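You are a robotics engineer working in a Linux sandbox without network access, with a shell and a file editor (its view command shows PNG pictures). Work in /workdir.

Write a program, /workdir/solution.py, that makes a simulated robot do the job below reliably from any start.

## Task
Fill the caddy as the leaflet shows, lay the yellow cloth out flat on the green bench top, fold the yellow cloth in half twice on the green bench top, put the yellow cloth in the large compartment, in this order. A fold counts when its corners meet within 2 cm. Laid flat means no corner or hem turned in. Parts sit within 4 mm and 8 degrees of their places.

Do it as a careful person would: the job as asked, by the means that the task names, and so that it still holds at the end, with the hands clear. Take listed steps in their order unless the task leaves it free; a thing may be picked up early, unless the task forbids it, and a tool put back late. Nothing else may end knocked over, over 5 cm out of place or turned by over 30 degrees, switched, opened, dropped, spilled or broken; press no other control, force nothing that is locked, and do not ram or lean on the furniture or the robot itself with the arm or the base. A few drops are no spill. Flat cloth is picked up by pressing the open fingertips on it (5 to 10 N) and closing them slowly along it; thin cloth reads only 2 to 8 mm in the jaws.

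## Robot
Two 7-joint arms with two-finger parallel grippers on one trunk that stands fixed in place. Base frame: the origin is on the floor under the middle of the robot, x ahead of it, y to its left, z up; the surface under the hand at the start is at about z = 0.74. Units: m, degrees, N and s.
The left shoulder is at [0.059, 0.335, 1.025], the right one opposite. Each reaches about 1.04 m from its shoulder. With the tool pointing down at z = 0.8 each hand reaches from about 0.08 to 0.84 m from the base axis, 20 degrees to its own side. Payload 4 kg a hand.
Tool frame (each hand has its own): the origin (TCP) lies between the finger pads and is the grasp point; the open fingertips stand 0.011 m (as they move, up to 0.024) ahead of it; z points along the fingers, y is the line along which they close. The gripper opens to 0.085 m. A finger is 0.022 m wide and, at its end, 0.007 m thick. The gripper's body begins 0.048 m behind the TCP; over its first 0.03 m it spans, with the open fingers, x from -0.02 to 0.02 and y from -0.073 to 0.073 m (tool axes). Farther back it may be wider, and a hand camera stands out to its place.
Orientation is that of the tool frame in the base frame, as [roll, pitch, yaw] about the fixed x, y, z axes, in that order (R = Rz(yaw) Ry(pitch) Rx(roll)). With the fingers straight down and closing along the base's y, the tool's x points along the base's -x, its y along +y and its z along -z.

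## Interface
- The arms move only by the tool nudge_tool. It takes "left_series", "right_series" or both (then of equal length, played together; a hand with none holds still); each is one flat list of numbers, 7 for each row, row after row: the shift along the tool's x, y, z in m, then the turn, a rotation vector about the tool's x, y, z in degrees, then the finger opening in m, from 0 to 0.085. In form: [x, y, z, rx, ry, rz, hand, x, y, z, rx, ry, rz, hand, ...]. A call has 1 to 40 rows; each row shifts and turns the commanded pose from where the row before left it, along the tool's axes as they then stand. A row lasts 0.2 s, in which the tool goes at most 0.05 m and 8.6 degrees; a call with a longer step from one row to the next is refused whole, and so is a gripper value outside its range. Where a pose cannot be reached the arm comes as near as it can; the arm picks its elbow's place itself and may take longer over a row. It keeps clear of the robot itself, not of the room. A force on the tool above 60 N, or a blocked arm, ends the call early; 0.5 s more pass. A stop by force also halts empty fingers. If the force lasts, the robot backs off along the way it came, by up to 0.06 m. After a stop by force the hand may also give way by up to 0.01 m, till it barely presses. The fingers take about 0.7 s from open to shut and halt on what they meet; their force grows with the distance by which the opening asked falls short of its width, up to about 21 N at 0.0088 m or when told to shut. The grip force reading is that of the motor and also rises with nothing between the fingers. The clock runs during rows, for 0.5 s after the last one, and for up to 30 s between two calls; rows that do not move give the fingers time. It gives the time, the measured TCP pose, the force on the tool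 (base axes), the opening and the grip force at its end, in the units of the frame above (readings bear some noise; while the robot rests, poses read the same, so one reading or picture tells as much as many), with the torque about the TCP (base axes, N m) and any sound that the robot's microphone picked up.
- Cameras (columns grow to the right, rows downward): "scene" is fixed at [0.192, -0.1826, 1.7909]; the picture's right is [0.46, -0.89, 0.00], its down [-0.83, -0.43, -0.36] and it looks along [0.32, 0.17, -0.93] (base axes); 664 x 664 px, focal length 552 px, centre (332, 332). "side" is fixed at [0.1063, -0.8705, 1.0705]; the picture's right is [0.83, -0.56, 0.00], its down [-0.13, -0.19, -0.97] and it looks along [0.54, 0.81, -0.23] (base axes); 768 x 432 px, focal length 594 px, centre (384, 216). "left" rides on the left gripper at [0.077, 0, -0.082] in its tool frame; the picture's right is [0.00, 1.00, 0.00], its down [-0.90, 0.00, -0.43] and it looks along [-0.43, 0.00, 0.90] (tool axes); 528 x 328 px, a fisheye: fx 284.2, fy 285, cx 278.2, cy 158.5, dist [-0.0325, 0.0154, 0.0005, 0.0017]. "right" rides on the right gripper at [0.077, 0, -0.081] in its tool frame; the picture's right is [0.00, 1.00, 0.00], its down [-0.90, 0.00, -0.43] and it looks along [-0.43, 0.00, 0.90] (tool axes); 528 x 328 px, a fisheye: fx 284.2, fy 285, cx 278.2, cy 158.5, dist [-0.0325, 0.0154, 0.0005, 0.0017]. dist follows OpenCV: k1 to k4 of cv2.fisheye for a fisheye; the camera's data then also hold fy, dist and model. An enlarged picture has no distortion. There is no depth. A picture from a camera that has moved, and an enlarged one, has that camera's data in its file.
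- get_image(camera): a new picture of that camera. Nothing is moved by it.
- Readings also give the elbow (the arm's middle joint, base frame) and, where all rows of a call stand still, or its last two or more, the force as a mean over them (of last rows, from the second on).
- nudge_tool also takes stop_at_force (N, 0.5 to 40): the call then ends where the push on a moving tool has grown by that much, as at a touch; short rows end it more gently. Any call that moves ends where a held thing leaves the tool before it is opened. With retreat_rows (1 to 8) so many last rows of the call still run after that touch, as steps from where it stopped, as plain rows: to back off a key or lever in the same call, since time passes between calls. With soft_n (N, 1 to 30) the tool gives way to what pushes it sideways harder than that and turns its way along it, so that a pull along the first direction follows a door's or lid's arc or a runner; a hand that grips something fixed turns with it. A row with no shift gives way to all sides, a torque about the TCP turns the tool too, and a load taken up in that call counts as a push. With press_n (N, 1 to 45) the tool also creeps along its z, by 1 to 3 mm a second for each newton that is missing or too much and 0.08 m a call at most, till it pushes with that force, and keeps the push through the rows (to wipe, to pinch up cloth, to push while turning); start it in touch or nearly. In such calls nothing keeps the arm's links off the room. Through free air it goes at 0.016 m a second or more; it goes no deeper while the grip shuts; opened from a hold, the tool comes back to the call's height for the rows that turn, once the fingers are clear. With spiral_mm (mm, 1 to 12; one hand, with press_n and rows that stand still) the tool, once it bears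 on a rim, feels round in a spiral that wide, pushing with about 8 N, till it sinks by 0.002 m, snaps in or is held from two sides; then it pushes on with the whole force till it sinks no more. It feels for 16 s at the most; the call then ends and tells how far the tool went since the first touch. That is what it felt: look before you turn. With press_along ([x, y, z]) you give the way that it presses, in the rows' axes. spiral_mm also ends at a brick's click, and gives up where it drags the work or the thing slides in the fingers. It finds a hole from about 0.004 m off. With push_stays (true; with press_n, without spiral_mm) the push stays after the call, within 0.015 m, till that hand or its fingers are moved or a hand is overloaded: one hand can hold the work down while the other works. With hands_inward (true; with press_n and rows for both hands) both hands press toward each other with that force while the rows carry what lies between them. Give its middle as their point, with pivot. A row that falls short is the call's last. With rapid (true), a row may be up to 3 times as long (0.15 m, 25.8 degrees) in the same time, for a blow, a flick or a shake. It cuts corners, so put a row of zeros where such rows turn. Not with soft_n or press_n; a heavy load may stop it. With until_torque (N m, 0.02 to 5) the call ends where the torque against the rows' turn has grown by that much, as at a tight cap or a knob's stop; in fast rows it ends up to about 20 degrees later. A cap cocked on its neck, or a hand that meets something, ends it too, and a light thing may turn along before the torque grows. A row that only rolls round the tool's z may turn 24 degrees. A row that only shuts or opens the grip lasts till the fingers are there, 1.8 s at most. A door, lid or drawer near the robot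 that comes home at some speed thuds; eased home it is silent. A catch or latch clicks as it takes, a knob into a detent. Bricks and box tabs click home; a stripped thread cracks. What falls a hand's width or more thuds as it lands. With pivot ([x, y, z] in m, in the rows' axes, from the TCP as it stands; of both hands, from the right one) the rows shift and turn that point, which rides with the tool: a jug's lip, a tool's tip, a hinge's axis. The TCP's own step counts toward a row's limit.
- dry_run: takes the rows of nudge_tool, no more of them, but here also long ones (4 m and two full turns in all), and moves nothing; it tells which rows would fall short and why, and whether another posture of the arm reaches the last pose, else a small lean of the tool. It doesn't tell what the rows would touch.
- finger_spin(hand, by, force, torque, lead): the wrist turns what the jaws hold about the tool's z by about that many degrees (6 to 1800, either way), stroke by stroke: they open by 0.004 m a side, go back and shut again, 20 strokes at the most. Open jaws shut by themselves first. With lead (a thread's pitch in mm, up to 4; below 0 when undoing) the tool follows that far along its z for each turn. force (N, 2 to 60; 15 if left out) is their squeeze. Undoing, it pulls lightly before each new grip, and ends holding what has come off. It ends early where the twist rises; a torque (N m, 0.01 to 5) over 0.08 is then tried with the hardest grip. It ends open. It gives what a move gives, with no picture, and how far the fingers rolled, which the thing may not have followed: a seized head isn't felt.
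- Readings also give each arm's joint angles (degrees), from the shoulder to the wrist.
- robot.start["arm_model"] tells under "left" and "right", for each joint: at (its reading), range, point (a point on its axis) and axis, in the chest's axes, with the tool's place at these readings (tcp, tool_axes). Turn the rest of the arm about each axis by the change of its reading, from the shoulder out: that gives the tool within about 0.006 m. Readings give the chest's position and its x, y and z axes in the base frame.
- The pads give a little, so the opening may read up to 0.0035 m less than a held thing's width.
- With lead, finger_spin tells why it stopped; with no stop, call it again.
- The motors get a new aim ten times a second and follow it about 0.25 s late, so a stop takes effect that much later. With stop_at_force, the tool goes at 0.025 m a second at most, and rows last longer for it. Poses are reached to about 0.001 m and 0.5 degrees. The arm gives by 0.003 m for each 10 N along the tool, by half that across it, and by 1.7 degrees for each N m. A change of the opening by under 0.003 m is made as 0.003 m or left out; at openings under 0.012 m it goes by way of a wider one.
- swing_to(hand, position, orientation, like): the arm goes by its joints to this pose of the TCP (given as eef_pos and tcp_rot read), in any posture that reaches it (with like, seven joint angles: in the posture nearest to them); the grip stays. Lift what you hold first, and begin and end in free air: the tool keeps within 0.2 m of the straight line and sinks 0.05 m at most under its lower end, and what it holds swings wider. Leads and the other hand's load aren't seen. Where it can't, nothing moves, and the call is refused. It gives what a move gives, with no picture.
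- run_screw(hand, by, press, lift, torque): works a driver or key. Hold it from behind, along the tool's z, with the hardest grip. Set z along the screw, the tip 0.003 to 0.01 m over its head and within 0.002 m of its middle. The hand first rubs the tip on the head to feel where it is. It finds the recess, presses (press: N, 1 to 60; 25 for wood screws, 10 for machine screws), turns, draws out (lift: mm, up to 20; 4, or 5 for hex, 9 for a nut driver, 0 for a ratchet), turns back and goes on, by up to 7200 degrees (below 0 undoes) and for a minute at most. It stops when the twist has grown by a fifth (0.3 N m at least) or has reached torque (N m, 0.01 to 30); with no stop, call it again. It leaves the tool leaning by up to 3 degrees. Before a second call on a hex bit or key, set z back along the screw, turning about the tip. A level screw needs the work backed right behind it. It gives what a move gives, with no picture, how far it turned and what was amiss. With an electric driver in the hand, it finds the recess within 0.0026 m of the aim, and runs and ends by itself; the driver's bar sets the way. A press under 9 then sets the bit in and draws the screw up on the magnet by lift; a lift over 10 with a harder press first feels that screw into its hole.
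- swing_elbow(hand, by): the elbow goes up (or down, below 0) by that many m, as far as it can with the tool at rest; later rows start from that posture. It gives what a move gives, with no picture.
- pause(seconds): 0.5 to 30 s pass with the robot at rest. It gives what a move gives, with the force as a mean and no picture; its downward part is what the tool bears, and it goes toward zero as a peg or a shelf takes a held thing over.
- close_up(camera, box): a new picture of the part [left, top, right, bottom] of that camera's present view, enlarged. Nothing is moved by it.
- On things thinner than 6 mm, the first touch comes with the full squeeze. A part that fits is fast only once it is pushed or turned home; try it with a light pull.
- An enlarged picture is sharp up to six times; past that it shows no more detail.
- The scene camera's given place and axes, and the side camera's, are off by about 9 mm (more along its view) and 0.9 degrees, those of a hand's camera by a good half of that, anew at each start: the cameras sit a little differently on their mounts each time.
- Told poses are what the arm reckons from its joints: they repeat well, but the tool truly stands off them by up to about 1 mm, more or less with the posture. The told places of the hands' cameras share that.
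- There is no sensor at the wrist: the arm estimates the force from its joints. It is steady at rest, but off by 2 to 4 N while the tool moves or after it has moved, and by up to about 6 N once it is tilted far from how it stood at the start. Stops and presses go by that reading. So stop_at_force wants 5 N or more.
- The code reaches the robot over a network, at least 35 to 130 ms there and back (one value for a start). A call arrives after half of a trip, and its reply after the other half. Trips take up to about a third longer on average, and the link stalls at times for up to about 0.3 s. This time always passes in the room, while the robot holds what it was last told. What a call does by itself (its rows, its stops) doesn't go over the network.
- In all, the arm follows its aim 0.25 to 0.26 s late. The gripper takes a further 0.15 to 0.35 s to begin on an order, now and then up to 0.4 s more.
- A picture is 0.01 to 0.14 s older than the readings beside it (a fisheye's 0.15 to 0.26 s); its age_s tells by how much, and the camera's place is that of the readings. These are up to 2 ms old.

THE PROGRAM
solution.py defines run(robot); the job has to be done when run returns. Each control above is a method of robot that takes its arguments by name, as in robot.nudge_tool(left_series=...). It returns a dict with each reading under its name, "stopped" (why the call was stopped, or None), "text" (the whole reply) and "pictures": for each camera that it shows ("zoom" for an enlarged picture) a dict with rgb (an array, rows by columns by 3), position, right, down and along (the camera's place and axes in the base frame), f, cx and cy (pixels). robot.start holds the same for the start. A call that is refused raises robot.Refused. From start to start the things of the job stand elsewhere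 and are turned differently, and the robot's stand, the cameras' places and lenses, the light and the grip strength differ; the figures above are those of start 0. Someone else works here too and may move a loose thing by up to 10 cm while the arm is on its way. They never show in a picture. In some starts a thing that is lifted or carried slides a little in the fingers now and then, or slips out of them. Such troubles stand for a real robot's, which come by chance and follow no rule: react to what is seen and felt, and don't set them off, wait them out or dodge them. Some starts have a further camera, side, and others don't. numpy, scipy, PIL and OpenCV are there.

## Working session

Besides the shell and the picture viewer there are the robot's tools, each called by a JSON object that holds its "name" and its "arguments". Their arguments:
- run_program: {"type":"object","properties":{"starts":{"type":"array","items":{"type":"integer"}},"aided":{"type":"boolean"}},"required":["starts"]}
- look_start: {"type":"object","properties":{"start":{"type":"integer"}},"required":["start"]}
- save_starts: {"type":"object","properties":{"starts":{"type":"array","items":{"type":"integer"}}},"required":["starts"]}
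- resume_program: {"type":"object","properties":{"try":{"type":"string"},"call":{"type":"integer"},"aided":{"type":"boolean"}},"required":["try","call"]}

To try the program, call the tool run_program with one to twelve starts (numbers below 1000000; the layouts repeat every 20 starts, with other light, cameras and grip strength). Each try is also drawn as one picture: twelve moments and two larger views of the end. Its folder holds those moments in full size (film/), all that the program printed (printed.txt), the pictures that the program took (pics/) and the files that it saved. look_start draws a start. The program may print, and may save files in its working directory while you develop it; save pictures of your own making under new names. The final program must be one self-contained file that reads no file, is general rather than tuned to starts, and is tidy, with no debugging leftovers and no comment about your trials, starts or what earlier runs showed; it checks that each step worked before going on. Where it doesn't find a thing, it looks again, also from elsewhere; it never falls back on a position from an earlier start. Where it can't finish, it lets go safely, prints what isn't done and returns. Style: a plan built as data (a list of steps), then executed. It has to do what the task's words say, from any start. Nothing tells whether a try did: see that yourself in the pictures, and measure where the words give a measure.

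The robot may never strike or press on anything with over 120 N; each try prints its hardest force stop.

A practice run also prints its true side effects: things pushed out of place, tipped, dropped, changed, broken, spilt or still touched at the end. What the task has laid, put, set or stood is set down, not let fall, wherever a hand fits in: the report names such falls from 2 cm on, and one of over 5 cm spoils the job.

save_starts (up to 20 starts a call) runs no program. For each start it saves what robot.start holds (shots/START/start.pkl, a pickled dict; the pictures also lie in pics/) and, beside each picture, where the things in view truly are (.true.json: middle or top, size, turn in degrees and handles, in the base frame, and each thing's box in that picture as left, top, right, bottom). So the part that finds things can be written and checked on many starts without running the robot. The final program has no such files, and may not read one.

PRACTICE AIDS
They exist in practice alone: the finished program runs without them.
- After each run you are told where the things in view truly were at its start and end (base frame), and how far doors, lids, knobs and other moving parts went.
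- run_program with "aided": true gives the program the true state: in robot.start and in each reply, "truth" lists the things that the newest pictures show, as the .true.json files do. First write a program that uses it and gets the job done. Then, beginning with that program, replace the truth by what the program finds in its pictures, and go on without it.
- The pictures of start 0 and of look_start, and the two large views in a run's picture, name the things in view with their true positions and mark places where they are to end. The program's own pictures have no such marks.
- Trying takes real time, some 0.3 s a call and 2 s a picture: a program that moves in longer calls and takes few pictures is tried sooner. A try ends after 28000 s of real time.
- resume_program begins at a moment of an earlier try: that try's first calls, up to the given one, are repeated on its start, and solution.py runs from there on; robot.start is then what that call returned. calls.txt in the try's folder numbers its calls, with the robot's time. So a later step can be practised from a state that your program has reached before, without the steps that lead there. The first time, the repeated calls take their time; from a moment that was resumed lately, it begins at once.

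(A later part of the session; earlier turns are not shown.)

```bash
cd /workdir/dev; cat src/00*.py src/10_motion.py src/20_camera.py 2>/dev/null
```

```text
"""Fill a shoe care caddy, then spread, fold and stow its cloth, with two arms."""
import itertools
from dataclasses import dataclass, field, replace
from functools import cached_property
from typing import Callable

import cv2
import numpy as np
from scipy import ndimage
from scipy.optimize import least_squares, minimize
from scipy.spatial import cKDTree
from scipy.spatial.transform import Rotation

SIDES = ("left", "right")
UP = np.array([0.0, 0.0, 1.0])
BENCH = 0.74
WIDE_OPEN = 0.085


class Trouble(Exception):
    """A step cannot go on as planned."""


class Mishap(Exception):
    """Something went amiss that a fresh look and another go can mend."""


# ---------------------------------------------------------------- geometry

def unit(vector):
    vector = np.asarray(vector, float)
    return vector / (np.linalg.norm(vector, axis=-1, keepdims=True) + 1e-12)


def length(vector):
    return np.linalg.norm(vector, axis=-1)


def wrap(angle, period=360.0):
    return (angle + period / 2) % period - period / 2


def bearing(vector):
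    return float(np.degrees(np.arctan2(vector[1], vector[0])))


def toward(angle):
    return np.array([np.cos(np.radians(angle)), np.sin(np.radians(angle))])


def across(vector):
    """The vector turned a quarter turn to the left."""
    vector = np.asarray(vector)
    return np.stack([-vector[..., 1], vector[..., 0]], -1)


def cross2(a, b):
    return a[..., 0] * b[..., 1] - a[..., 1] * b[..., 0]


def at_height(points, z):
    points = np.asarray(points, float)[..., :2]
    return np.concatenate([points, np.broadcast_to(z, points.shape[:-1])[..., None]], -1)


def spin(angle):
    c, s = toward(angle)
    return np.array([[c, -s, 0.0], [s, c, 0.0], [0.0, 0.0, 1.0]])


def turn_matrix(rotvec):
    return cv2.Rodrigues(np.asarray(rotvec, float))[0]


def turn_vector(matrix):
    return Rotation.from_matrix(matrix).as_rotvec()


def block(xs, ys, zs):
    """The corners of a box."""
    return np.array(list(itertools.product(xs, ys, zs)))


@dataclass(frozen=True)
class Spot:
    """A place and a turn on the level."""
    xy: np.ndarray
    yaw: float = 0.0

    def place(self, points):
        points = np.asarray(points, float)
        size = points.shape[-1]
        return points @ spin(self.yaw)[:size, :size].T + at_height(self.xy, 0.0)[:size]

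    def local(self, points):
        return (np.asarray(points)[..., :2] - self.xy) @ spin(self.yaw)[:2, :2]

    def gap(self, points, size):
        """How far points lie outside a rectangle of this size that stands here."""
        over = np.abs(self.local(points)) - np.asarray(size[:2]) / 2
        return length(np.maximum(over, 0.0)) + np.minimum(over.max(-1), 0.0)


FINGERS_DOWN = np.diag([-1.0, 1.0, -1.0])


@dataclass(frozen=True)
class Pose:
    """A tool pose: the hand's camera looks along `heading`; `lean` tips the tool about the base's x and y."""
    pos: np.ndarray
    heading: float = 0.0
    lean: np.ndarray = field(default_factory=lambda: np.zeros(2))

    @property
    def axes(self):
        return turn_matrix(np.radians([*self.lean, 0.0])) @ spin(self.heading) @ FINGERS_DOWN

    @staticmethod
    def from_axes(pos, axes):
        pivot = np.cross(-UP, axes[:, 2])
        lean = unit(pivot) * np.arctan2(length(pivot), -axes[2, 2])
        upright = turn_matrix(-lean) @ axes
        return Pose(np.array(pos, float), bearing(-upright[:, 0]), np.degrees(lean[:2]))

    def shifted(self, shift):
        return replace(self, pos=self.pos + shift)

    def at(self, z):
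        return replace(self, pos=at_height(self.pos, z))

    def blend(self, other, share):
        return Pose(self.pos + share * (other.pos - self.pos),
                    self.heading + share * (other.heading - self.heading),
                    self.lean + share * (other.lean - self.lean))


def lean_toward(direction, angle):
    """The lean that swings the fingertips toward a level direction."""
    return -across(unit(np.asarray(direction)[:2])) * angle


def fingertip(opening):
    """How far the fingertips stand ahead of the TCP."""
    return np.sqrt(0.0605 ** 2 - (opening / 2 - 0.0052) ** 2) - 0.0367


# Balls (x, y, z, radius in the tool frame) that stand for the fingers, the gripper, its camera and the wrist.
HAND_BALLS = np.array([(0, 0.025, 0, 0.025), (0, -0.025, 0, 0.025), (0, 0.04, -0.05, 0.035), (0, -0.04, -0.05, 0.035),
                       (0, 0, -0.11, 0.05), (0.077, 0, -0.095, 0.035), (0, 0, -0.22, 0.09)])


def with_tips_at(point, heading, lean=np.zeros(2), opening=0.0):
    """The pose that has the point midway between the fingertips."""
    pose = Pose(np.asarray(point, float), heading, lean)
    return pose.shifted(-fingertip(opening) * pose.axes[:, 2])


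# ---------------------------------------------------------------- arms

class Arm:
    """One arm's kinematics, its commanded pose and its latest readings."""

    ELBOW_CHOICES = (-30, -10, -50, 10, -70, 30)

    def __init__(self, side, start):
        self.side = side
        self.sign = 1.0 if side == "left" else -1.0
        model = start["arm_model"][side]
        chest, origin = np.array(start["chest axes"]).T, np.array(start["chest position"])
        self.reference = np.radians(model["at"])
        self.limits = np.radians(model["range"])
        self.points = np.array(model["point"]) @ chest.T + origin
        self.pivots = unit(np.array(model["axis"]) @ chest.T)
        self.tcp = chest @ model["tcp"] + origin
        self.tool = Rotation.from_matrix(chest @ np.array(model["tool_axes"]).T).as_matrix()
        tip, self.straight_axes, joints, _ = self.forward(np.zeros(7))
        self.shoulder = at_height(joints[0], joints[1][2])
        self.links = np.diff([joints[1][2], joints[3][2], joints[5][2], tip[2]])
        self.room = lambda pose: 1.0
        self.take_readings(start)
        self.aim = self.pose
        self.opening = min(self.width, WIDE_OPEN)

    def take_readings(self, reply):
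        axes = Rotation.from_euler("xyz", reply[f"{self.side}_tcp_rot"], degrees=True).as_matrix()
        self.pose = Pose.from_axes(reply[f"{self.side}_eef_pos"], axes)
        self.joints = np.radians(reply[f"{self.side}_joint angles"])
        self.width = reply[f"{self.side}_grip_width"]
        self.force = np.array(reply.get(f"{self.side}_mean force", reply[f"{self.side}_contact_force"]))

    def forward(self, joints):
        turn, shift, points, pivots = np.eye(3), np.zeros(3), [], []
        for angle, point, pivot in zip(joints - self.reference, self.points, self.pivots):
            points.append(turn @ point + shift)
            pivots.append(turn @ pivot)
            step = turn_matrix(pivot * angle)
            shift = shift + turn @ (point - step @ point)
            turn = turn @ step
        return turn @ self.tcp + shift, turn @ self.tool, np.array(points), np.array(pivots)

    def settle(self, joints, pose):
        """The nearest joint angles that give the pose, or None."""
        goal = pose.axes
        for _ in range(12):
            tip, axes, points, pivots = self.forward(joints)
            error = np.concatenate([pose.pos - tip, 0.3 * cv2.Rodrigues(goal @ axes.T)[0].ravel()])
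            if length(error) < 3e-4:
                return joints
            jacobian = np.vstack([np.cross(pivots, tip - points).T, 0.3 * pivots.T])
            step = jacobian.T @ np.linalg.solve(jacobian @ jacobian.T + 1e-5 * np.eye(6), error)
            joints = joints + step * min(1.0, 0.4 / np.abs(step).max())
        return None

    def margin(self, joints):
        """Degrees left to the nearest joint limit."""
        return float(np.degrees(np.minimum(joints - self.limits[:, 0], self.limits[:, 1] - joints).min()))

    def posture_with(self, pose, elbow):
        """Joint angles for a pose with the third joint at about `elbow` degrees, or None."""
        upper, fore, hand = self.links
        reach = pose.pos - hand * pose.axes[:, 2] - self.shoulder
        bend = (reach @ reach - upper ** 2 - fore ** 2) / (2 * upper * fore)
        if abs(bend) > 0.995:
            return None
        q3, q4 = np.radians(elbow), np.arccos(bend)
        out, aside, along = fore * np.sin(q4) * np.cos(q3), fore * np.sin(q4) * np.sin(q3), upper + fore * bend
        if abs(reach[2]) > np.hypot(out, along):
            return None
        q2 = np.arccos(reach[2] / np.hypot(out, along)) - np.arctan2(out, along)
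        ahead = out * np.cos(q2) + along * np.sin(q2)
        q1 = np.arctan2(aside, ahead) - self.sign * np.arctan2(reach[1], reach[0])
        joints = np.array([q1, q2, q3, q4, 0.0, 0.0, 0.0])
        wrist = self.straight_axes @ self.forward(joints)[1].T @ pose.axes @ self.straight_axes.T
        joints[4:] = (self.sign * np.arctan2(wrist[1, 2], wrist[0, 2]), np.arccos(np.clip(wrist[2, 2], -1, 1)),
                      self.sign * np.arctan2(wrist[2, 1], -wrist[2, 0]))
        return self.settle(joints, pose)

    def posture(self, pose, margin=8.0):
        """Comfortable joint angles for a pose that is clear of the room, or None."""
        if self.room(pose) < 0.004:
            return None
        for elbow in self.ELBOW_CHOICES:
            joints = self.posture_with(pose, elbow)
            if joints is not None and self.margin(joints) >= margin:
                return joints
        return None

    def follow(self, joints, poses, margin=3.0):
        """The joint angles after running through the poses, or None where a joint runs out."""
        for pose in poses:
            joints = self.settle(joints, pose)
            if joints is None or self.margin(joints) < margin:
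                return None
        return joints

    def wind(self, joints, start, goal, short=False):
        """The goal with its heading unwrapped for a straight move from start, and the joints there."""
        least = wrap(goal.heading - start.heading)
        for change in (least,) if short else (least, least - np.copysign(360.0, least)):
            end = replace(goal, heading=start.heading + change)
            count = 1 + int(max(length(end.pos - start.pos) / 0.08, abs(change) / 30,
                                length(end.lean - start.lean) / 20))
            poses = [start.blend(end, (k + 1) / count) for k in range(count)]
            reached = self.follow(joints, poses, min(3.0, self.margin(joints)))
            if reached is not None and min(map(self.room, poses)) > min(0.0, self.room(start) - 0.002):
                return end, reached
        return None, None

    def can_run(self, route):
        """Whether the arm can go along these straight legs from where it is."""
        pose, joints = self.aim, self.joints
        for goal in route:
            pose, joints = self.wind(joints, pose, goal)
            if pose is None:
                return False
        return True

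    def spare_reach(self, wrists):
        """How far places of the wrist lie within its reach."""
        distance = length(wrists - self.shoulder)
        return np.minimum(self.links[:2].sum() - distance, distance - 0.29)

    def around(self, azimuth, radius, z):
        return at_height(self.shoulder[:2] + radius * toward(azimuth), z)

    def raised(self, pose, height):
        """The pose at this height or more, drawn toward the middle of the arm's range as far as its reach needs."""
        pose = pose.at(max(pose.pos[2], height))
        middle = Pose(self.around(bearing(pose.pos - self.shoulder), 0.5, pose.pos[2]), pose.heading)
        options = (pose.blend(middle, share) for share in (0.0, 0.1, 0.2, 0.4, 0.7))
        return next((option for option in options if self.posture(option) is not None), middle)

    def routes(self, goal, height):
        """Ways to a goal that cross over at this height or more, the plainest first."""
        start = self.aim
        up, over = self.raised(start, height), self.raised(goal, height)
        yield [up, over, goal]
        azimuth = np.mean([bearing(pose.pos - self.shoulder) for pose in (start, goal)])
        middle = self.around(azimuth, 0.5, max(height, min(up.pos[2], over.pos[2])))
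        for heading in (start.heading, goal.heading, self.sign * 140):
            yield [up, Pose(middle, heading), over, goal]
        for share in (0.5, 0.0):
            yield [replace(up, lean=up.lean * share), Pose(middle, self.sign * 140), over, goal]


def eased(count):
    """Shares of a move after each of its rows, starting and ending gently."""
    ramp = np.arange(1, count + 1)
    speed = np.minimum(np.minimum(ramp, ramp[::-1]) / 2.5, 1.0)
    return np.cumsum(speed) / speed.sum()


def rows_needed(start, goal, speed):
    steps = max(length(goal.pos - start.pos) / (0.2 * speed),
                (abs(goal.heading - start.heading) + length(goal.lean - start.lean)) / 8.0)
    return next(n for n in itertools.count(max(1, int(steps))) if np.diff(eased(n), prepend=0).max() * steps <= 1)


class Rig:
    """The robot's controls, in base-frame poses."""

    def __init__(self, robot):
        self.robot = robot
        self.arms = {side: Arm(side, robot.start) for side in SIDES}
        self.left, self.right = self.arms["left"], self.arms["right"]

    def other(self, arm):
        return self.right if arm is self.left else self.left

    def call(self, control, **arguments):
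        try:
            reply = getattr(self.robot, control)(**arguments)
        except self.robot.Refused as refusal:
            for arm in self.arms.values():
                arm.aim = arm.pose
            raise Mishap(f"a move was refused ({refusal})") from refusal
        for arm in self.arms.values():
            arm.take_readings(reply)
        return reply

    def rest(self, seconds=0.5):
        self.call("pause", seconds=seconds)

    def play(self, tracks, **options):
        """Runs {arm: [(pose, opening), ...]} row by row; returns why it stopped, or None."""
        total = len(next(iter(tracks.values())))
        size = int(np.ceil(total / np.ceil(total / 40)))
        for first in range(0, total, size):
            series = {}
            for arm, track in tracks.items():
                rows = []
                for pose, opening in track[first:first + size]:
                    axes = arm.aim.axes
                    rows += [*(axes.T @ (pose.pos - arm.aim.pos)), *np.degrees(turn_vector(axes.T @ pose.axes)),
                             min(max(opening, 0.0), WIDE_OPEN)]
                    arm.aim, arm.opening = pose, opening
                series[f"{arm.side}_series"] = [round(float(value), 6) for value in rows]
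            stopped = self.call("nudge_tool", **series, **options)["stopped"]
            for arm in tracks:
                off = np.degrees(length(turn_vector(arm.aim.axes.T @ arm.pose.axes)))
                if stopped or "press_n" in options or length(arm.aim.pos - arm.pose.pos) > 0.008 or off > 3:
                    arm.aim = arm.pose
            if stopped:
                return stopped
        return None

    def move(self, routes, speed=0.2, openings=None, still=0, short=False, **options):
        """Moves {arm: [poses]} along straight legs, the arms in step; returns why it stopped, or None.

        Unless `short`, a hand turns the long way round where its wrist needs that.
        """
        openings = {arm: (openings or {}).get(arm, arm.opening) for arm in routes}
        tracks = {arm: [] for arm in routes}
        last = {arm: (arm.aim, arm.joints) for arm in routes}
        for goals in zip(*routes.values()):
            legs = {}
            for arm, goal in zip(routes, goals):
                start, joints = last[arm]
                last[arm] = arm.wind(joints, start, goal, short)
                if last[arm][0] is None:
                    log('  unreachable?',arm.side,goal.pos,round(goal.heading),goal.lean.round())
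                    last[arm] = replace(goal, heading=start.heading + wrap(goal.heading - start.heading)), joints
                legs[arm] = (start, last[arm][0])
            count = max(rows_needed(start, goal, speed) for start, goal in legs.values())
            for arm, (start, goal) in legs.items():
                tracks[arm] += [(start.blend(goal, share), openings[arm]) for share in eased(count)]
        for track in tracks.values():
            track += track[-1:] * still
        return self.play(tracks, **options)

    def go(self, arm, *poses, opening=None, **options):
        return self.move({arm: poses}, openings=None if opening is None else {arm: opening}, **options)

    def grip(self, openings, rows=1):
        """Changes the openings {arm: opening} in so many rows, with the tools at rest."""
        self.play({arm: [(arm.aim, value) for value in np.linspace(arm.opening, opening, rows + 1)[1:]]
                   for arm, opening in openings.items()})

    def feel(self, arm, goal, expected):
        """Moves toward a goal till the tool touches; a touch above the height expected is felt for once more."""
        for _ in range(2):
            touched = self.go(arm, goal, speed=0.03, stop_at_force=7)
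            if not touched or arm.pose.pos[2] < expected + 0.002:
                break
        return bool(touched)

    def bear_down(self, arm, poses, newtons):
        """Runs through poses, one a row, while pressing straight down."""
        down = [float(value) for value in -arm.aim.axes[2]]
        self.play({arm: [(pose, arm.opening) for pose in poses]}, press_n=newtons, press_along=down)

    def swing(self, arm, pose, joints):
        """Goes by the joints to a pose, in the posture given."""
        angles = Rotation.from_matrix(pose.axes).as_euler("xyz", degrees=True)
        reply = self.call("swing_to", hand=arm.side, position=[float(v) for v in pose.pos],
                          orientation=[float(v) for v in angles], like=[float(v) for v in np.degrees(joints)])
        arm.aim = arm.pose if reply["stopped"] or length(arm.pose.pos - pose.pos) > 0.008 else pose
        return reply["stopped"]

    def travel(self, arm, goal, height, **options):
        """Rises to a height, crosses over and comes down to the goal."""
        route = next(filter(arm.can_run, arm.routes(goal, height)), None)
        if route is None:
            raise Mishap(f"the {arm.side} arm finds no way to {np.round(goal.pos, 3)}")
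        return self.go(arm, *route, **options)

    def trim(self, arm, goal):
        """Takes out what the measured pose is off from the goal."""
        for _ in range(3):
            shift, turn = goal.pos - arm.pose.pos, goal.axes @ arm.pose.axes.T
            if length(shift) < 4e-4 and length(turn_vector(turn)) < np.radians(0.15):
                break
            aim = Pose.from_axes(arm.aim.pos + 0.8 * shift, turn_matrix(0.8 * turn_vector(turn)) @ arm.aim.axes)
            self.play({arm: [(aim, arm.opening)] * 2})
# ---------------------------------------------------------------- cameras

class View:
    """A picture with its camera; `mount` corrects the told pose (shift and turn, in the camera's axes)."""

    def __init__(self, picture, mount=np.zeros(6)):
        self.picture = picture
        self.rgb = picture["rgb"]
        told = np.array([picture["right"], picture["down"], picture["along"]]).T
        left, _, right = np.linalg.svd(told)
        self.told_axes, self.told_origin = left @ right, np.array(picture["position"], float)
        self.focal = np.array([picture["f"], picture.get("fy", picture["f"])])
        self.centre = np.array([picture["cx"], picture["cy"]]) - 0.5
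        self.fisheye = picture.get("dist") if picture.get("model") == "fisheye" else None
        self.remount(mount)

    def remount(self, mount):
        self.origin = self.told_origin + self.told_axes @ mount[:3]
        self.axes = self.told_axes @ turn_matrix(mount[3:])
        return self

    def _stretch(self, angle):
        return 1 + sum(k * angle ** (2 * n + 2) for n, k in enumerate(self.fisheye))

    def project(self, points):
        local = (np.asarray(points) - self.origin) @ self.axes
        flat = local[..., :2] / np.maximum(local[..., 2:], 1e-3)
        if self.fisheye is not None:
            radius = length(flat)[..., None] + 1e-9
            angle = np.arctan(radius)
            flat = flat * angle * self._stretch(angle) / radius
        return flat * self.focal + self.centre

    def rays(self, pixels):
        flat = (np.asarray(pixels, float) - self.centre) / self.focal
        if self.fisheye is not None:
            radius = length(flat)[..., None] + 1e-9
            angle = radius
            for _ in range(5):
                angle = radius / self._stretch(angle)
            flat = flat * np.tan(angle) / radius
        return at_height(flat, 1.0) @ self.axes.T

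    def on_level(self, pixels, z):
        rays = self.rays(pixels)
        return self.origin + rays * (z - self.origin[2]) / np.minimum(rays[..., 2:], -1e-3)

    def contains(self, pixels, border=3):
        size = np.array(self.rgb.shape[1::-1])
        return np.all((pixels >= border) & (pixels <= size - 1 - border), axis=-1)


def sample(image, pixels):
    """Bilinear samples of an image at (column, row) positions."""
    flat = np.asarray(pixels, np.float32).reshape(-1, 2)
    padded = np.resize(flat, (-(-len(flat) // 512), 512, 2))
    values = cv2.remap(image, padded, None, cv2.INTER_LINEAR, borderMode=cv2.BORDER_CONSTANT)
    return values.reshape(-1, *image.shape[2:])[:len(flat)].reshape(np.shape(pixels)[:-1] + image.shape[2:])


def snap_to_edges(view, image, points, tangents, inward, reach):
    """Finds, near each model point, the step up of `image` toward `inward`.

    Returns the pixels found, the picture's normals there and the steepness of each step.
    """
    pixels = view.project(points)
    along = unit(view.project(points + 1e-3 * tangents) - pixels)
    normals = across(along)
    normals *= np.sign(np.sum(normals * (view.project(points + 1e-3 * inward) - pixels), -1))[:, None]
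    offsets = np.arange(-np.ceil(reach) - 2, np.ceil(reach) + 2.1, 0.5)
    grid = pixels[:, None] + offsets[:, None] * normals[:, None]
    profiles = np.mean([sample(image, grid + slide * along[:, None]) for slide in (-2, -1, 0, 1, 2)], axis=0)
    slope = ndimage.gaussian_filter1d(profiles, 1.3, axis=1, order=1, mode="nearest")
    peaks = (slope >= np.roll(slope, 1, 1)) & (slope >= np.roll(slope, -1, 1)) & (np.abs(offsets) <= reach)
    best = np.argmax(np.where(peaks, slope, 0) * np.exp(-0.5 * (offsets / reach) ** 2), axis=1)
    best = np.clip(best, 1, len(offsets) - 2)
    rows = np.arange(len(points))
    before, top, after = (slope[rows, best + k] for k in (-1, 0, 1))
    fine = np.clip(0.25 * (before - after) / np.minimum(before - 2 * top + after, -1e-9), -0.5, 0.5)
    seen = peaks[rows, best] & view.contains(grid[:, 0]) & view.contains(grid[:, -1])
    return pixels + (offsets[best] + fine)[:, None] * normals, normals, np.where(seen, 2 * top, 0.0)
```

```bash
cd /workdir/dev; cat src/30_sight.py src/40_things.py
```

```text
def align(pairings, guess, moved, reach, stiffness=0.0):
    """Refines parameters so that model edges fall on the edges found.

    `pairings` holds (view, model points, pixels, normals, weights); `moved(x, view, points)` projects the model.
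    Returns the parameters and how far each edge point is still off.
    """
    def misses(x):
        return np.concatenate([np.sum((moved(x, view, points) - pixels) * normals, -1) * weights
                               for view, points, pixels, normals, weights in pairings])

    result = least_squares(lambda x: np.concatenate([misses(x), (x - guess) * np.maximum(stiffness, 1e-3)]), guess,
                           loss="cauchy", f_scale=max(0.4, reach / 6), x_scale=0.01, max_nfev=15)
    return result.x, np.abs(misses(result.x))


CAMERA_PLACE = np.array([0.077, 0.0, -0.081])
CAMERA_AXES = {"right": [0.0, 1.0, 0.0], "down": [-0.9028, 0.0, -0.4301], "along": [-0.4301, 0.0, 0.9028]}
MIDDLE_BOX = (130, 0, 426, 296)
FINGER_BOXES = {-1: (70, 180, 218, 328), 1: (338, 180, 486, 328)}
# Edges of the wide open finger pad on the tool's +y side: two ends in mm, the brighter side, samples.
PAD_EDGES = (
    ((10.89, 44.40, -24.32), (11.07, 44.31, 5.68), (0, 1, 0), 16),
    ((10.89, 49.54, -24.32), (11.01, 49.44, -4.32), (0, -1, 0), 10),
    ((10.88, 45.20, -25.88), (10.88, 48.20, -25.88), (0, 0, 1), 6),
    ((-11.11, 42.80, -24.18), (-10.94, 42.79, 4.82), (0, -1, 0), 16),
    ((-5.90, 42.50, 10.79), (6.10, 42.49, 10.71), (0, -1, 0), 8),
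)


def edge_model(edges):
    """Points, tangents and brighter sides along straight edges that are given in mm."""
    rows = [(point / 1000, unit(np.subtract(end, start)), bright)
            for start, end, bright, count in edges for point in np.linspace(start, end, count)]
    return np.array(rows).transpose(1, 0, 2)


def find_mount(pictures):
    """How a hand camera sits on its mount, from pictures [(side of the finger, picture)] of its own pads."""
    shots = []
    for side, picture in pictures:
        view = View({**picture, **CAMERA_AXES, "position": CAMERA_PLACE})
        shots.append((view, 16 * np.sqrt(view.rgb.astype(np.float32).mean(-1)), edge_model(PAD_EDGES) * [1, side, 1]))
    shifts = block(*(np.arange(-span, span, step) for span, step in ((0.012, 8e-4), (0.012, 8e-4), (0.022, 0.002))))
    scores = 0.0
    for view, image, (points, tangents, bright) in shots:
        soft, pixels = cv2.GaussianBlur(image, (0, 0), 2.5), view.project(points)
        normals = across(unit(view.project(points + 1e-3 * tangents) - pixels))
        normals *= 4 * np.sign(np.sum(normals * (view.project(points + 1e-3 * bright) - pixels), -1))[:, None]
        moved = view.project(points - (shifts @ view.axes.T)[:, None])
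        scores = scores + np.clip(sample(soft, moved + normals) - sample(soft, moved - normals), -25, 25).sum(1)
    mount = np.concatenate([shifts[np.argmax(scores)], np.zeros(3)])
    for reach in (10, 6, 3, 2):
        pairings = []
        for view, image, model in shots:
            pixels, normals, steps = snap_to_edges(view.remount(mount), image, *model, reach)
            pairings.append((view, model[0], pixels, normals, steps > 2))
        mount, _ = align(pairings, mount, lambda x, view, points: view.remount(x).project(points), reach, 20.0)
    return mount


def hand_blocks(opening):
    """Convex lumps, in the tool frame, that cover the fingers and the gripper's body."""
    half, tip = opening / 2, fingertip(opening)
    yield block((-0.032, 0.032), (-0.04, 0.04), (-0.075, -0.067))
    for mirror in ([1, 1, 1], [1, -1, 1]):
        pad = block((-0.012, 0.012), (half - 0.001, half + 0.008), (tip - 0.04, tip + 0.001))
        back = block((-0.012, 0.012), (half, half + 0.016), (tip - 0.045, tip - 0.009))
        knuckle = block((-0.015, 0.015), (half - 0.002, half + 0.034), (tip - 0.06, tip - 0.038))
        root = block((-0.02, 0.02), (0.002, 0.05), (-0.07,))
        yield from (np.vstack([pad, back]) * mirror, np.vstack([knuckle, root]) * mirror)


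class HandView(View):
    """A hand camera's view: `tint` has its colours as shares of the bench's green, `clear` is 0 on the hand."""

    def __init__(self, picture, mount, green, pose, lumps):
        super().__init__({**picture, "position": pose.pos + pose.axes @ CAMERA_PLACE}, mount)
        self.tint = (self.rgb + np.float32(4)) / green
        self.clear = np.ones(self.rgb.shape[:2], np.float32)
        for lump in lumps:
            outline = cv2.convexHull(np.int32(np.round(self.project(pose.pos + lump @ pose.axes.T))))
            cv2.fillConvexPoly(self.clear, outline, 0.0)

    def sees(self, points):
        pixels, ahead = self.project(points), unit(points - self.origin) @ self.axes[:, 2]
        return self.contains(pixels) & (sample(self.clear, pixels) > 0.99) & (ahead > 0.3)

    def redness(self, green_weight):
        return self.tint[..., 0] - green_weight * self.tint[..., 1]

    def green_at(self, points):
        tint = sample(self.tint, self.project(points))
        return tint[..., 0] < 1.16 * tint[..., 1]


class Eye:
    """A hand's camera."""

    def __init__(self, rig, arm):
        self.robot, self.arm = rig.robot, arm
        self.mount, self.green = np.zeros(6), None

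    def picture(self, box=None):
        if box is None:
            return self.robot.get_image(camera=self.arm.side)["pictures"][self.arm.side]
        return self.robot.close_up(camera=self.arm.side, box=[float(v) for v in box])["pictures"]["zoom"]

    def finger_pictures(self):
        return [(side, self.picture(box)) for side, box in FINGER_BOXES.items()]

    def calibrate(self, finger_pictures, bench_pictures):
        self.mount = find_mount(finger_pictures)
        colours = np.concatenate([cv2.blur(picture["rgb"], (3, 3)).reshape(-1, 3) for picture in bench_pictures])
        green = (colours[:, 1] > 1.1 * colours[:, 0]) & (colours[:, 1] > 1.05 * colours[:, 2]) & (colours[:, 1] > 40)
        if green.mean() < 0.03:
            raise Trouble("the green bench top is not in sight")
        self.green = np.median(colours[green], axis=0).astype(np.float32) + 4

    def view(self, picture, pose, opening, held=()):
        return HandView(picture, self.mount, self.green, pose, [*hand_blocks(opening), *held])

    def look(self, box=MIDDLE_BOX, held=()):
        return self.view(self.picture(box), self.arm.pose, self.arm.width, held)


def viewing_pose(target, distance, heading, pitch=0.0):
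    """The pose in which the hand's camera has the target in the middle of the free part of its picture."""
    pose = Pose(np.zeros(3), heading, lean_toward(toward(heading), pitch))
    return pose.shifted(target - pose.axes @ (distance * unit([-0.3, 0.0, 0.95]) + CAMERA_PLACE))


class Chart:
    """Views laid onto a level plane, each cell from the view that sees it most steeply; columns run along x.

    `red` and `blue` are log ratios to green and `light` is the log brightness; all are zero on the bare bench.
    """

    def __init__(self, views, z, centre, reach, cell):
        self.cell, self.corner = cell, np.asarray(centre)[:2] - reach
        columns, rows = np.int32(np.broadcast_to(reach, 2) * 2 / cell) + 1
        self.points = self.corner + cell * np.dstack(np.meshgrid(np.arange(columns), np.arange(rows)))
        self.tint = np.ones((rows, columns, 3), np.float32)
        steepest, points = np.zeros((rows, columns)), at_height(self.points, z)
        for view in views:
            pixels, steep = view.project(points), unit(view.origin - points)[..., 2] * view.sees(points)
            blur = max(0.5, 0.4 * cell * view.focal[0] / (view.origin[2] - z))
            self.tint[steep > steepest] = sample(cv2.GaussianBlur(view.tint, (0, 0), blur), pixels)[steep > steepest]
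            steepest = np.maximum(steepest, steep)
        self.seen = steepest > 0
        self.red, self.blue, self.light = self.tones(0.7)

    def tones(self, blur):
        red, green, blue = np.log(cv2.GaussianBlur(self.tint, (0, 0), blur) + 1e-3).transpose(2, 0, 1)
        return red - green, blue - green, green

    def cells(self, points):
        return (np.asarray(points)[..., :2] - self.corner) / self.cell

    def read(self, layer, points):
        return sample(np.float32(layer), self.cells(points))

    def outlines(self, mask):
        """The outlines of a mask's patches in base coordinates, the largest first."""
        found, _ = cv2.findContours(np.uint8(mask), cv2.RETR_EXTERNAL, cv2.CHAIN_APPROX_NONE)
        return [self.corner + self.cell * line[:, 0] for line in sorted(found, key=cv2.contourArea, reverse=True)]

    def filled(self, outline):
        return cv2.fillPoly(np.zeros(self.seen.shape, np.uint8), [np.int32(np.round(self.cells(outline)))], 1) > 0

    def gaps(self, mask):
        """The distance from each cell to the mask, below zero inside it."""
        outside, inside = (cv2.distanceTransform(np.uint8(part), cv2.DIST_L2, 5) for part in (~mask, mask))
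        return np.clip(outside - inside, -2000, 2000) * self.cell

    def opened(self, mask, width):
        size = int(width / self.cell) | 1
        disc = cv2.getStructuringElement(cv2.MORPH_ELLIPSE, (size, size))
        return cv2.morphologyEx(np.uint8(mask), cv2.MORPH_OPEN, disc) > 0

    def best_fit(self, inside, around, size, margin, step):
        """The score and Spot of the rectangle with the most `inside` evidence in it and `around` evidence about it."""
        half = int((np.hypot(*size[:2]) / 2 + margin[1]) / self.cell) + 1
        offsets = self.cell * np.dstack(np.meshgrid(*[np.arange(-half, half + 1)] * 2))
        best = (-np.inf, None)
        for yaw in np.arange(0, 180, step):
            gap = Spot(np.zeros(2), yaw).gap(offsets, size)
            zones = ((inside, gap < 0), (around, (gap > margin[0]) & (gap < margin[1])))
            score = sum(cv2.filter2D(np.float32(evidence), -1, np.float32(zone / zone.sum()),
                                     borderType=cv2.BORDER_CONSTANT) for evidence, zone in zones)
            peak = np.unravel_index(np.argmax(score), score.shape)
            if score[peak] > best[0]:
                best = (float(score[peak]), Spot(self.points[peak], float(yaw)))
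        return best


def hull(points):
    return cv2.convexHull(np.float32(points))[:, 0].astype(float)


def area(outline):
    return cv2.contourArea(np.float32(outline))
# ---------------------------------------------------------------- the things of the job

def likeness(chart, colour, blur=0.0025):
    """How like a colour (red, blue, light) each cell is, from 0 to 1."""
    tones = np.minimum(np.dstack(chart.tones(blur / chart.cell)), (0.85, 1.0, 1.0))
    return np.exp(-0.5 * np.sum(((tones - colour) / (0.15, 0.11, 0.5)) ** 2, -1)) * chart.seen


def is_green(chart):
    return chart.seen & (chart.red < 0.13) & (np.abs(chart.blue) < 0.13)


def is_yellow(chart):
    """The cloth: deep yellow, with the paler sheen that borders on it."""
    deep = chart.opened(chart.seen & (chart.blue < -0.5) & (chart.red > 0.2), 0.005)
    return (chart.gaps(deep) < 0.008) & chart.seen & (chart.red > 0.2) & (chart.blue < -0.27) if deep.any() else deep


CADDY_SIZE = (0.22774, 0.34374)
CADDY_WALL = 0.00574
CADDY_FLOOR = BENCH + 0.006
CADDY_TOP = BENCH + 0.030
CADDY_WOOD = (0.51, -0.19, -0.1)
COMPARTMENT = (np.array([0.0, 0.0585]), (0.212, 0.210))


def wall_edges(inset):
    """The top edges of the caddy's walls, outer (inset 0) or inner, with the side on which the wall's top lies."""
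    x, y = np.multiply(CADDY_SIZE, 500) - inset * 1000
    z, turn = CADDY_TOP * 1000, 1 if inset else -1
    return edge_model([edge for s in (1, -1) for edge in (
        ((s * x, 10 - y, z), (s * x, y - 10, z), (s * turn, 0, 0), 40),
        ((10 - x, s * y, z), (x - 10, s * y, z), (0, s * turn, 0), 26))])


def spot_of(x):
    return Spot(x[:2], np.degrees(x[2]))


def shows_caddy(views, spot):
    """Whether the side walls and the end walls both show where they should, with the green bench beyond them."""
    points, tangents, inward = wall_edges(0.0)
    ends, seen, found = np.abs(tangents[:, 0]) > 0.5, 0, 0
    points, tangents, inward = spot.place(points), tangents @ spin(spot.yaw).T, inward @ spin(spot.yaw).T
    for view in views:
        pixels, _, steps = snap_to_edges(view, view.redness(0.5), points, tangents, inward, 2)
        beyond = view.green_at(points - 0.005 * inward) | view.green_at(at_height(points - 0.006 * inward, BENCH))
        seen = seen + view.sees(points)
        found = found + (view.sees(points) & beyond & (steps > 0.03) & (length(pixels - view.project(points)) < 1.2))
    return all(found[walls].sum() >= max(6, 0.4 * seen[walls].sum()) for walls in (ends, ~ends))


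def fit_caddy(views, spot, reaches=(8, 6, 3, 2)):
    """The caddy's place from the edges of its walls' tops, or None if they are not there."""
    x = np.array([*spot.xy, np.radians(spot.yaw)])
    for reach in reaches:
        model = wall_edges(0.0) if reach > 5 else np.hstack([wall_edges(0.0), wall_edges(CADDY_WALL)])
        spot, pairings = spot_of(x), []
        for view in views:
            image = view.redness(1.0 if reach > 5 else 0.5)
            tangents, inward = model[1:] @ spin(spot.yaw).T
            pixels, normals, steps = snap_to_edges(view, image, spot.place(model[0]), tangents, inward, reach)
            good = (steps > 0.03) & view.sees(spot.place(model[0]))
            pairings.append((view, model[0][good], pixels[good], normals[good], 1.0))
        x, _ = align(pairings, x, lambda x, view, points: view.project(spot_of(x).place(points)), reach)
    return spot_of(x) if shows_caddy(views, spot_of(x)) else None


def find_caddy(views, centre, reach, leaflet):
    """The caddy's Spot, turned so that its pockets lie toward -y, or None."""
    chart = Chart(views, CADDY_TOP, centre, reach, 0.004)
    wood = likeness(chart, CADDY_WOOD) * (leaflet.gap(chart.points) > 0)
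    score, spot = chart.best_fit(wood, is_green(chart), CADDY_SIZE, (0.004, 0.025), 3)
    spot = fit_caddy(views, spot) if score > 1.0 else None
    if spot is None:
        return None
    floor = Chart(views, CADDY_FLOOR, spot.xy, 0.21, 0.001)
    lines = cv2.GaussianBlur(floor.light, (0, 0), 4) - floor.light
    half = block(np.arange(-0.08, 0.081, 0.002), np.arange(-0.15, -0.07, 0.002), [0.0])
    ends = [replace(spot, yaw=spot.yaw + turn) for turn in (0, 180)]
    return max(ends, key=lambda end: np.abs(floor.read(lines, end.place(half))).mean())


def rounded(size, radius, z):
    """Points round a rectangle with rounded corners, at a height."""
    rays = np.array([toward(angle) for angle in np.arange(7.5, 360, 15)])
    return at_height(np.sign(rays) * (np.asarray(size) / 2 - radius) + radius * rays, z)


@dataclass(frozen=True, eq=False)
class Part:
    """A part as the leaflet shows it. Its outline is that of a `body` with clean edges and of rough `bristles`."""
    name: str
    size: tuple
    colour: tuple
    seat: tuple             # x, y and turn of its place in the caddy
    rim: float              # height of what it has to go between
    tips: float             # height of the fingertips above its foot when it is held
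    gauge: float            # the opening when it is held
    body: tuple             # length, width, corner radius, lower and upper height
    bristles: tuple = ()

    @property
    def round(self):
        return self.size[0] == self.size[1]

    @property
    def shape(self):
        """Points of its convex outline, and the weight that each deserves in a fit."""
        solids = [(solid, weight) for solid, weight in ((self.body, 1.0), (self.bristles, 0.15)) if solid]
        rings = [(rounded(solid[:2], solid[2], z), weight) for solid, weight in solids for z in solid[3:]]
        return np.vstack([ring for ring, _ in rings]), np.repeat([weight for _, weight in rings], 24)

    def seat_in(self, caddy):
        return Spot(caddy.place(self.seat[:2]), caddy.yaw + self.seat[2])


DIVIDER = Part("divider", (0.214, 0.008, 0.036), (0.46, -0.01, -0.6), (0.0, -0.052, 0), 0.024, 0.016, 0.008,
               (0.214, 0.008, 0.001, 0.001, 0.0355))
CREAM_BRUSH = Part("cream brush", (0.12, 0.035, 0.038), (0.41, -0.2, -0.4), (-0.030, -0.089, 0), 0.008, 0.026, 0.031,
                   (0.12, 0.035, 0.008, 0.003, 0.012), (0.110, 0.029, 0.002, 0.036))
BLACK_BRUSH = replace(CREAM_BRUSH, name="black brush", colour=(0.39, 0.06, -1.6), seat=(-0.030, -0.140, 0))
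DAUBER = Part("dauber", (0.036, 0.036, 0.036), (0.58, -0.21, -0.87), (0.068, -0.089, 90), 0.008, 0.022, 0.031,
              (0.036, 0.036, 0.018, 0.001, 0.012), (0.031, 0.031, 0.0155, 0.035))
TIN = Part("red tin", (0.036, 0.036, 0.024), (0.85, 0.1, -0.4), (0.068, -0.140, 90), 0.008, 0.012, 0.0355,
           (0.036, 0.036, 0.018, 0.014, 0.022))
PARTS = (DIVIDER, CREAM_BRUSH, BLACK_BRUSH, DAUBER, TIN)


def silhouette(view, points, weights, placed):
    """Samples along a convex shape's outline in a view: points, placed tangents and weights."""
    pixels = view.project(placed)
    ring = cv2.convexHull(np.float32(pixels), returnPoints=False).ravel()
    rows = []
    for a, b in zip(ring, np.roll(ring, -1)):
        count = int(np.ceil(length(pixels[a] - pixels[b]) / 6))
        rows += [[*(points[a] + share * (points[b] - points[a])), *unit(placed[b] - placed[a]), min(weights[[a, b]])]
                 for share in (np.arange(count) + 0.5) / count]
    rows = np.array(rows)
    return rows[:, :3], rows[:, 3:6], rows[:, 6]


def fit_outline(view, part, guess, place, reaches, stiffness=0.0):
    """Fits `place(x, points)` of a part to its outline against the green bench; returns x and the share that fits."""
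    image, x = 0.7 * view.redness(1.4), np.array(guess, float)
    shape, trust = part.shape
    for reach in reaches:
        points, tangents, weights = silhouette(view, shape, trust, place(x, shape))
        placed = place(x, points)
        inward = np.cross(tangents, placed - view.origin)
        inward = unit(inward * np.sum(inward * (place(x, shape).mean(0) - placed), -1)[:, None])
        pixels, normals, steps = snap_to_edges(view, image, placed, tangents, inward, reach)
        seen = view.sees(placed)
        good = seen & (steps > 0.012)
        if good.sum() < 6:
            return x, 0.0
        pairing = (view, points[good], pixels[good], normals[good], weights[good] if reach < 8 else 1.0)
        x, misses = align([pairing], x, lambda x, view, points: view.project(place(x, points)), reach, stiffness)
    return x, np.sum(misses < 1.5) / seen.sum()


def fit_part(view, part, spot, reaches=(14, 8, 4, 3)):
    """The Spot of a part that stands on the bench near a guess, and the share of its outline that fits."""
    x, share = fit_outline(view, part, [*spot.xy, np.radians(spot.yaw)],
                           lambda x, points: spot_of(x).place(points) + BENCH * UP, reaches, (0, 0, 1.0))
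    return spot_of(x), share


LEAFLET_TOP = BENCH + 0.27


class Patch:
    """A flat outline on the bench, which may be empty."""

    def __init__(self, chart, mask):
        self.chart, self.gaps = chart, chart.gaps(mask) - 1.0

    def gap(self, points):
        return self.chart.read(self.gaps, points) + 1.0


class Bench:
    """What is known of the bench top and of the things on it."""

    def __init__(self, views):
        chart = Chart(views, BENCH, (0.62, 0.0), np.array([0.55, 0.9]), 0.003)
        greens = chart.outlines(chart.opened(is_green(chart), 0.012))
        if not greens or area(greens[0]) < 0.2:
            raise Trouble("the green bench top is not in sight")
        centre, self.size, yaw = cv2.minAreaRect(np.float32(np.vstack([g for g in greens if area(g) > 0.02])))
        self.top = Spot(np.array(centre), yaw)
        self.reach = np.abs(spin(yaw)[:2, :2]) @ self.size / 2 + 0.02
        white = (chart.red > 0.15) & (chart.red < 0.45) & (chart.blue > 0.0) & (chart.light > -0.35)
        sheets = [line for line in chart.outlines(chart.opened(white & (self.inset(chart.points) > 0.015), 0.007))
                  if area(line) > 0.002]
        self.leaflet = Patch(chart, chart.filled(hull(np.vstack(sheets))) if sheets else np.zeros_like(white))
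        self.caddy, self.cloth, self.spots = None, None, {}
        self.update(views, PARTS)

    def update(self, views, parts):
        """Finds the caddy, the cloth and these parts anew in views of the whole bench."""
        self.caddy = find_caddy(views, self.top.xy, self.reach, self.leaflet) if self.caddy is None else (
            fit_caddy(views, self.caddy) or find_caddy(views, self.top.xy, self.reach, self.leaflet))
        if self.caddy is None:
            raise Trouble("the caddy is not in sight")
        chart = Chart(views, BENCH + 0.01, self.top.xy, self.reach, 0.0025)
        self.cloth = Patch(chart, is_yellow(chart) & self.open_top(chart.points))
        self.spots = {}
        for part in parts:
            spot = self.search(views, part, self.top.xy, self.reach, 0.0025)
            if spot is not None:
                self.spots[part] = spot

    def inset(self, points):
        """How far points lie within the bench's edges."""
        return -self.top.gap(points, self.size)

    def open_top(self, points):
        return (self.inset(points) > 0) & (self.leaflet.gap(points) > 0.004) & (self.caddy.gap(points, CADDY_SIZE) > 0)

    def room(self, points, but=None):
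        """The distance from points to the nearest thing, leaving out one part or the cloth."""
        gaps = [self.leaflet.gap(points), self.caddy.gap(points, CADDY_SIZE)]
        gaps += [spot.gap(points, part.size) for part, spot in self.spots.items() if part is not but]
        return np.min(gaps + ([] if but is self.cloth else [self.cloth.gap(points)]), axis=0)

    def compartment_room(self, points):
        """How far points lie within the large compartment."""
        return -replace(self.caddy, xy=self.caddy.place(COMPARTMENT[0])).gap(points, COMPARTMENT[1])

    def hand_room(self, pose):
        """How far a hand in this pose keeps from the leaflet, which leans back."""
        centres, radii = pose.pos + HAND_BALLS[:, :3] @ pose.axes.T, HAND_BALLS[:, 3]
        gaps = self.leaflet.gap(centres - np.outer(centres[:, 2] - BENCH, [0.35, 0.0, 0.0]))
        return float(np.min(np.maximum(gaps, centres[:, 2] - LEAFLET_TOP) - radii))

    def search(self, views, part, centre, reach, cell):
        """The Spot on the open bench top that looks most like a part, or None."""
        chart = Chart(views, BENCH + part.size[2] - 0.004, centre, reach, cell)
        like = likeness(chart, part.colour, 0.0025 if part.bristles else 0.001)
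        like *= (self.inset(chart.points) > -0.02) & (self.leaflet.gap(chart.points) > 0) & ~is_yellow(chart)
        like *= self.caddy.gap(chart.points, CADDY_SIZE) > 0.002
        foreign = np.float32(~is_green(chart) & ~is_yellow(chart) & (self.inset(chart.points) > 0))
        core = np.maximum(np.subtract(part.size[:2], 0.01), 0.006)
        step = 180 if part.round else 3 if part is DIVIDER else 10
        score, spot = chart.best_fit(like, -0.6 * np.maximum(like, 0.7 * foreign), core, (0.014, 0.026), step)
        self.score = score
        return spot if score > 0.3 else None
```

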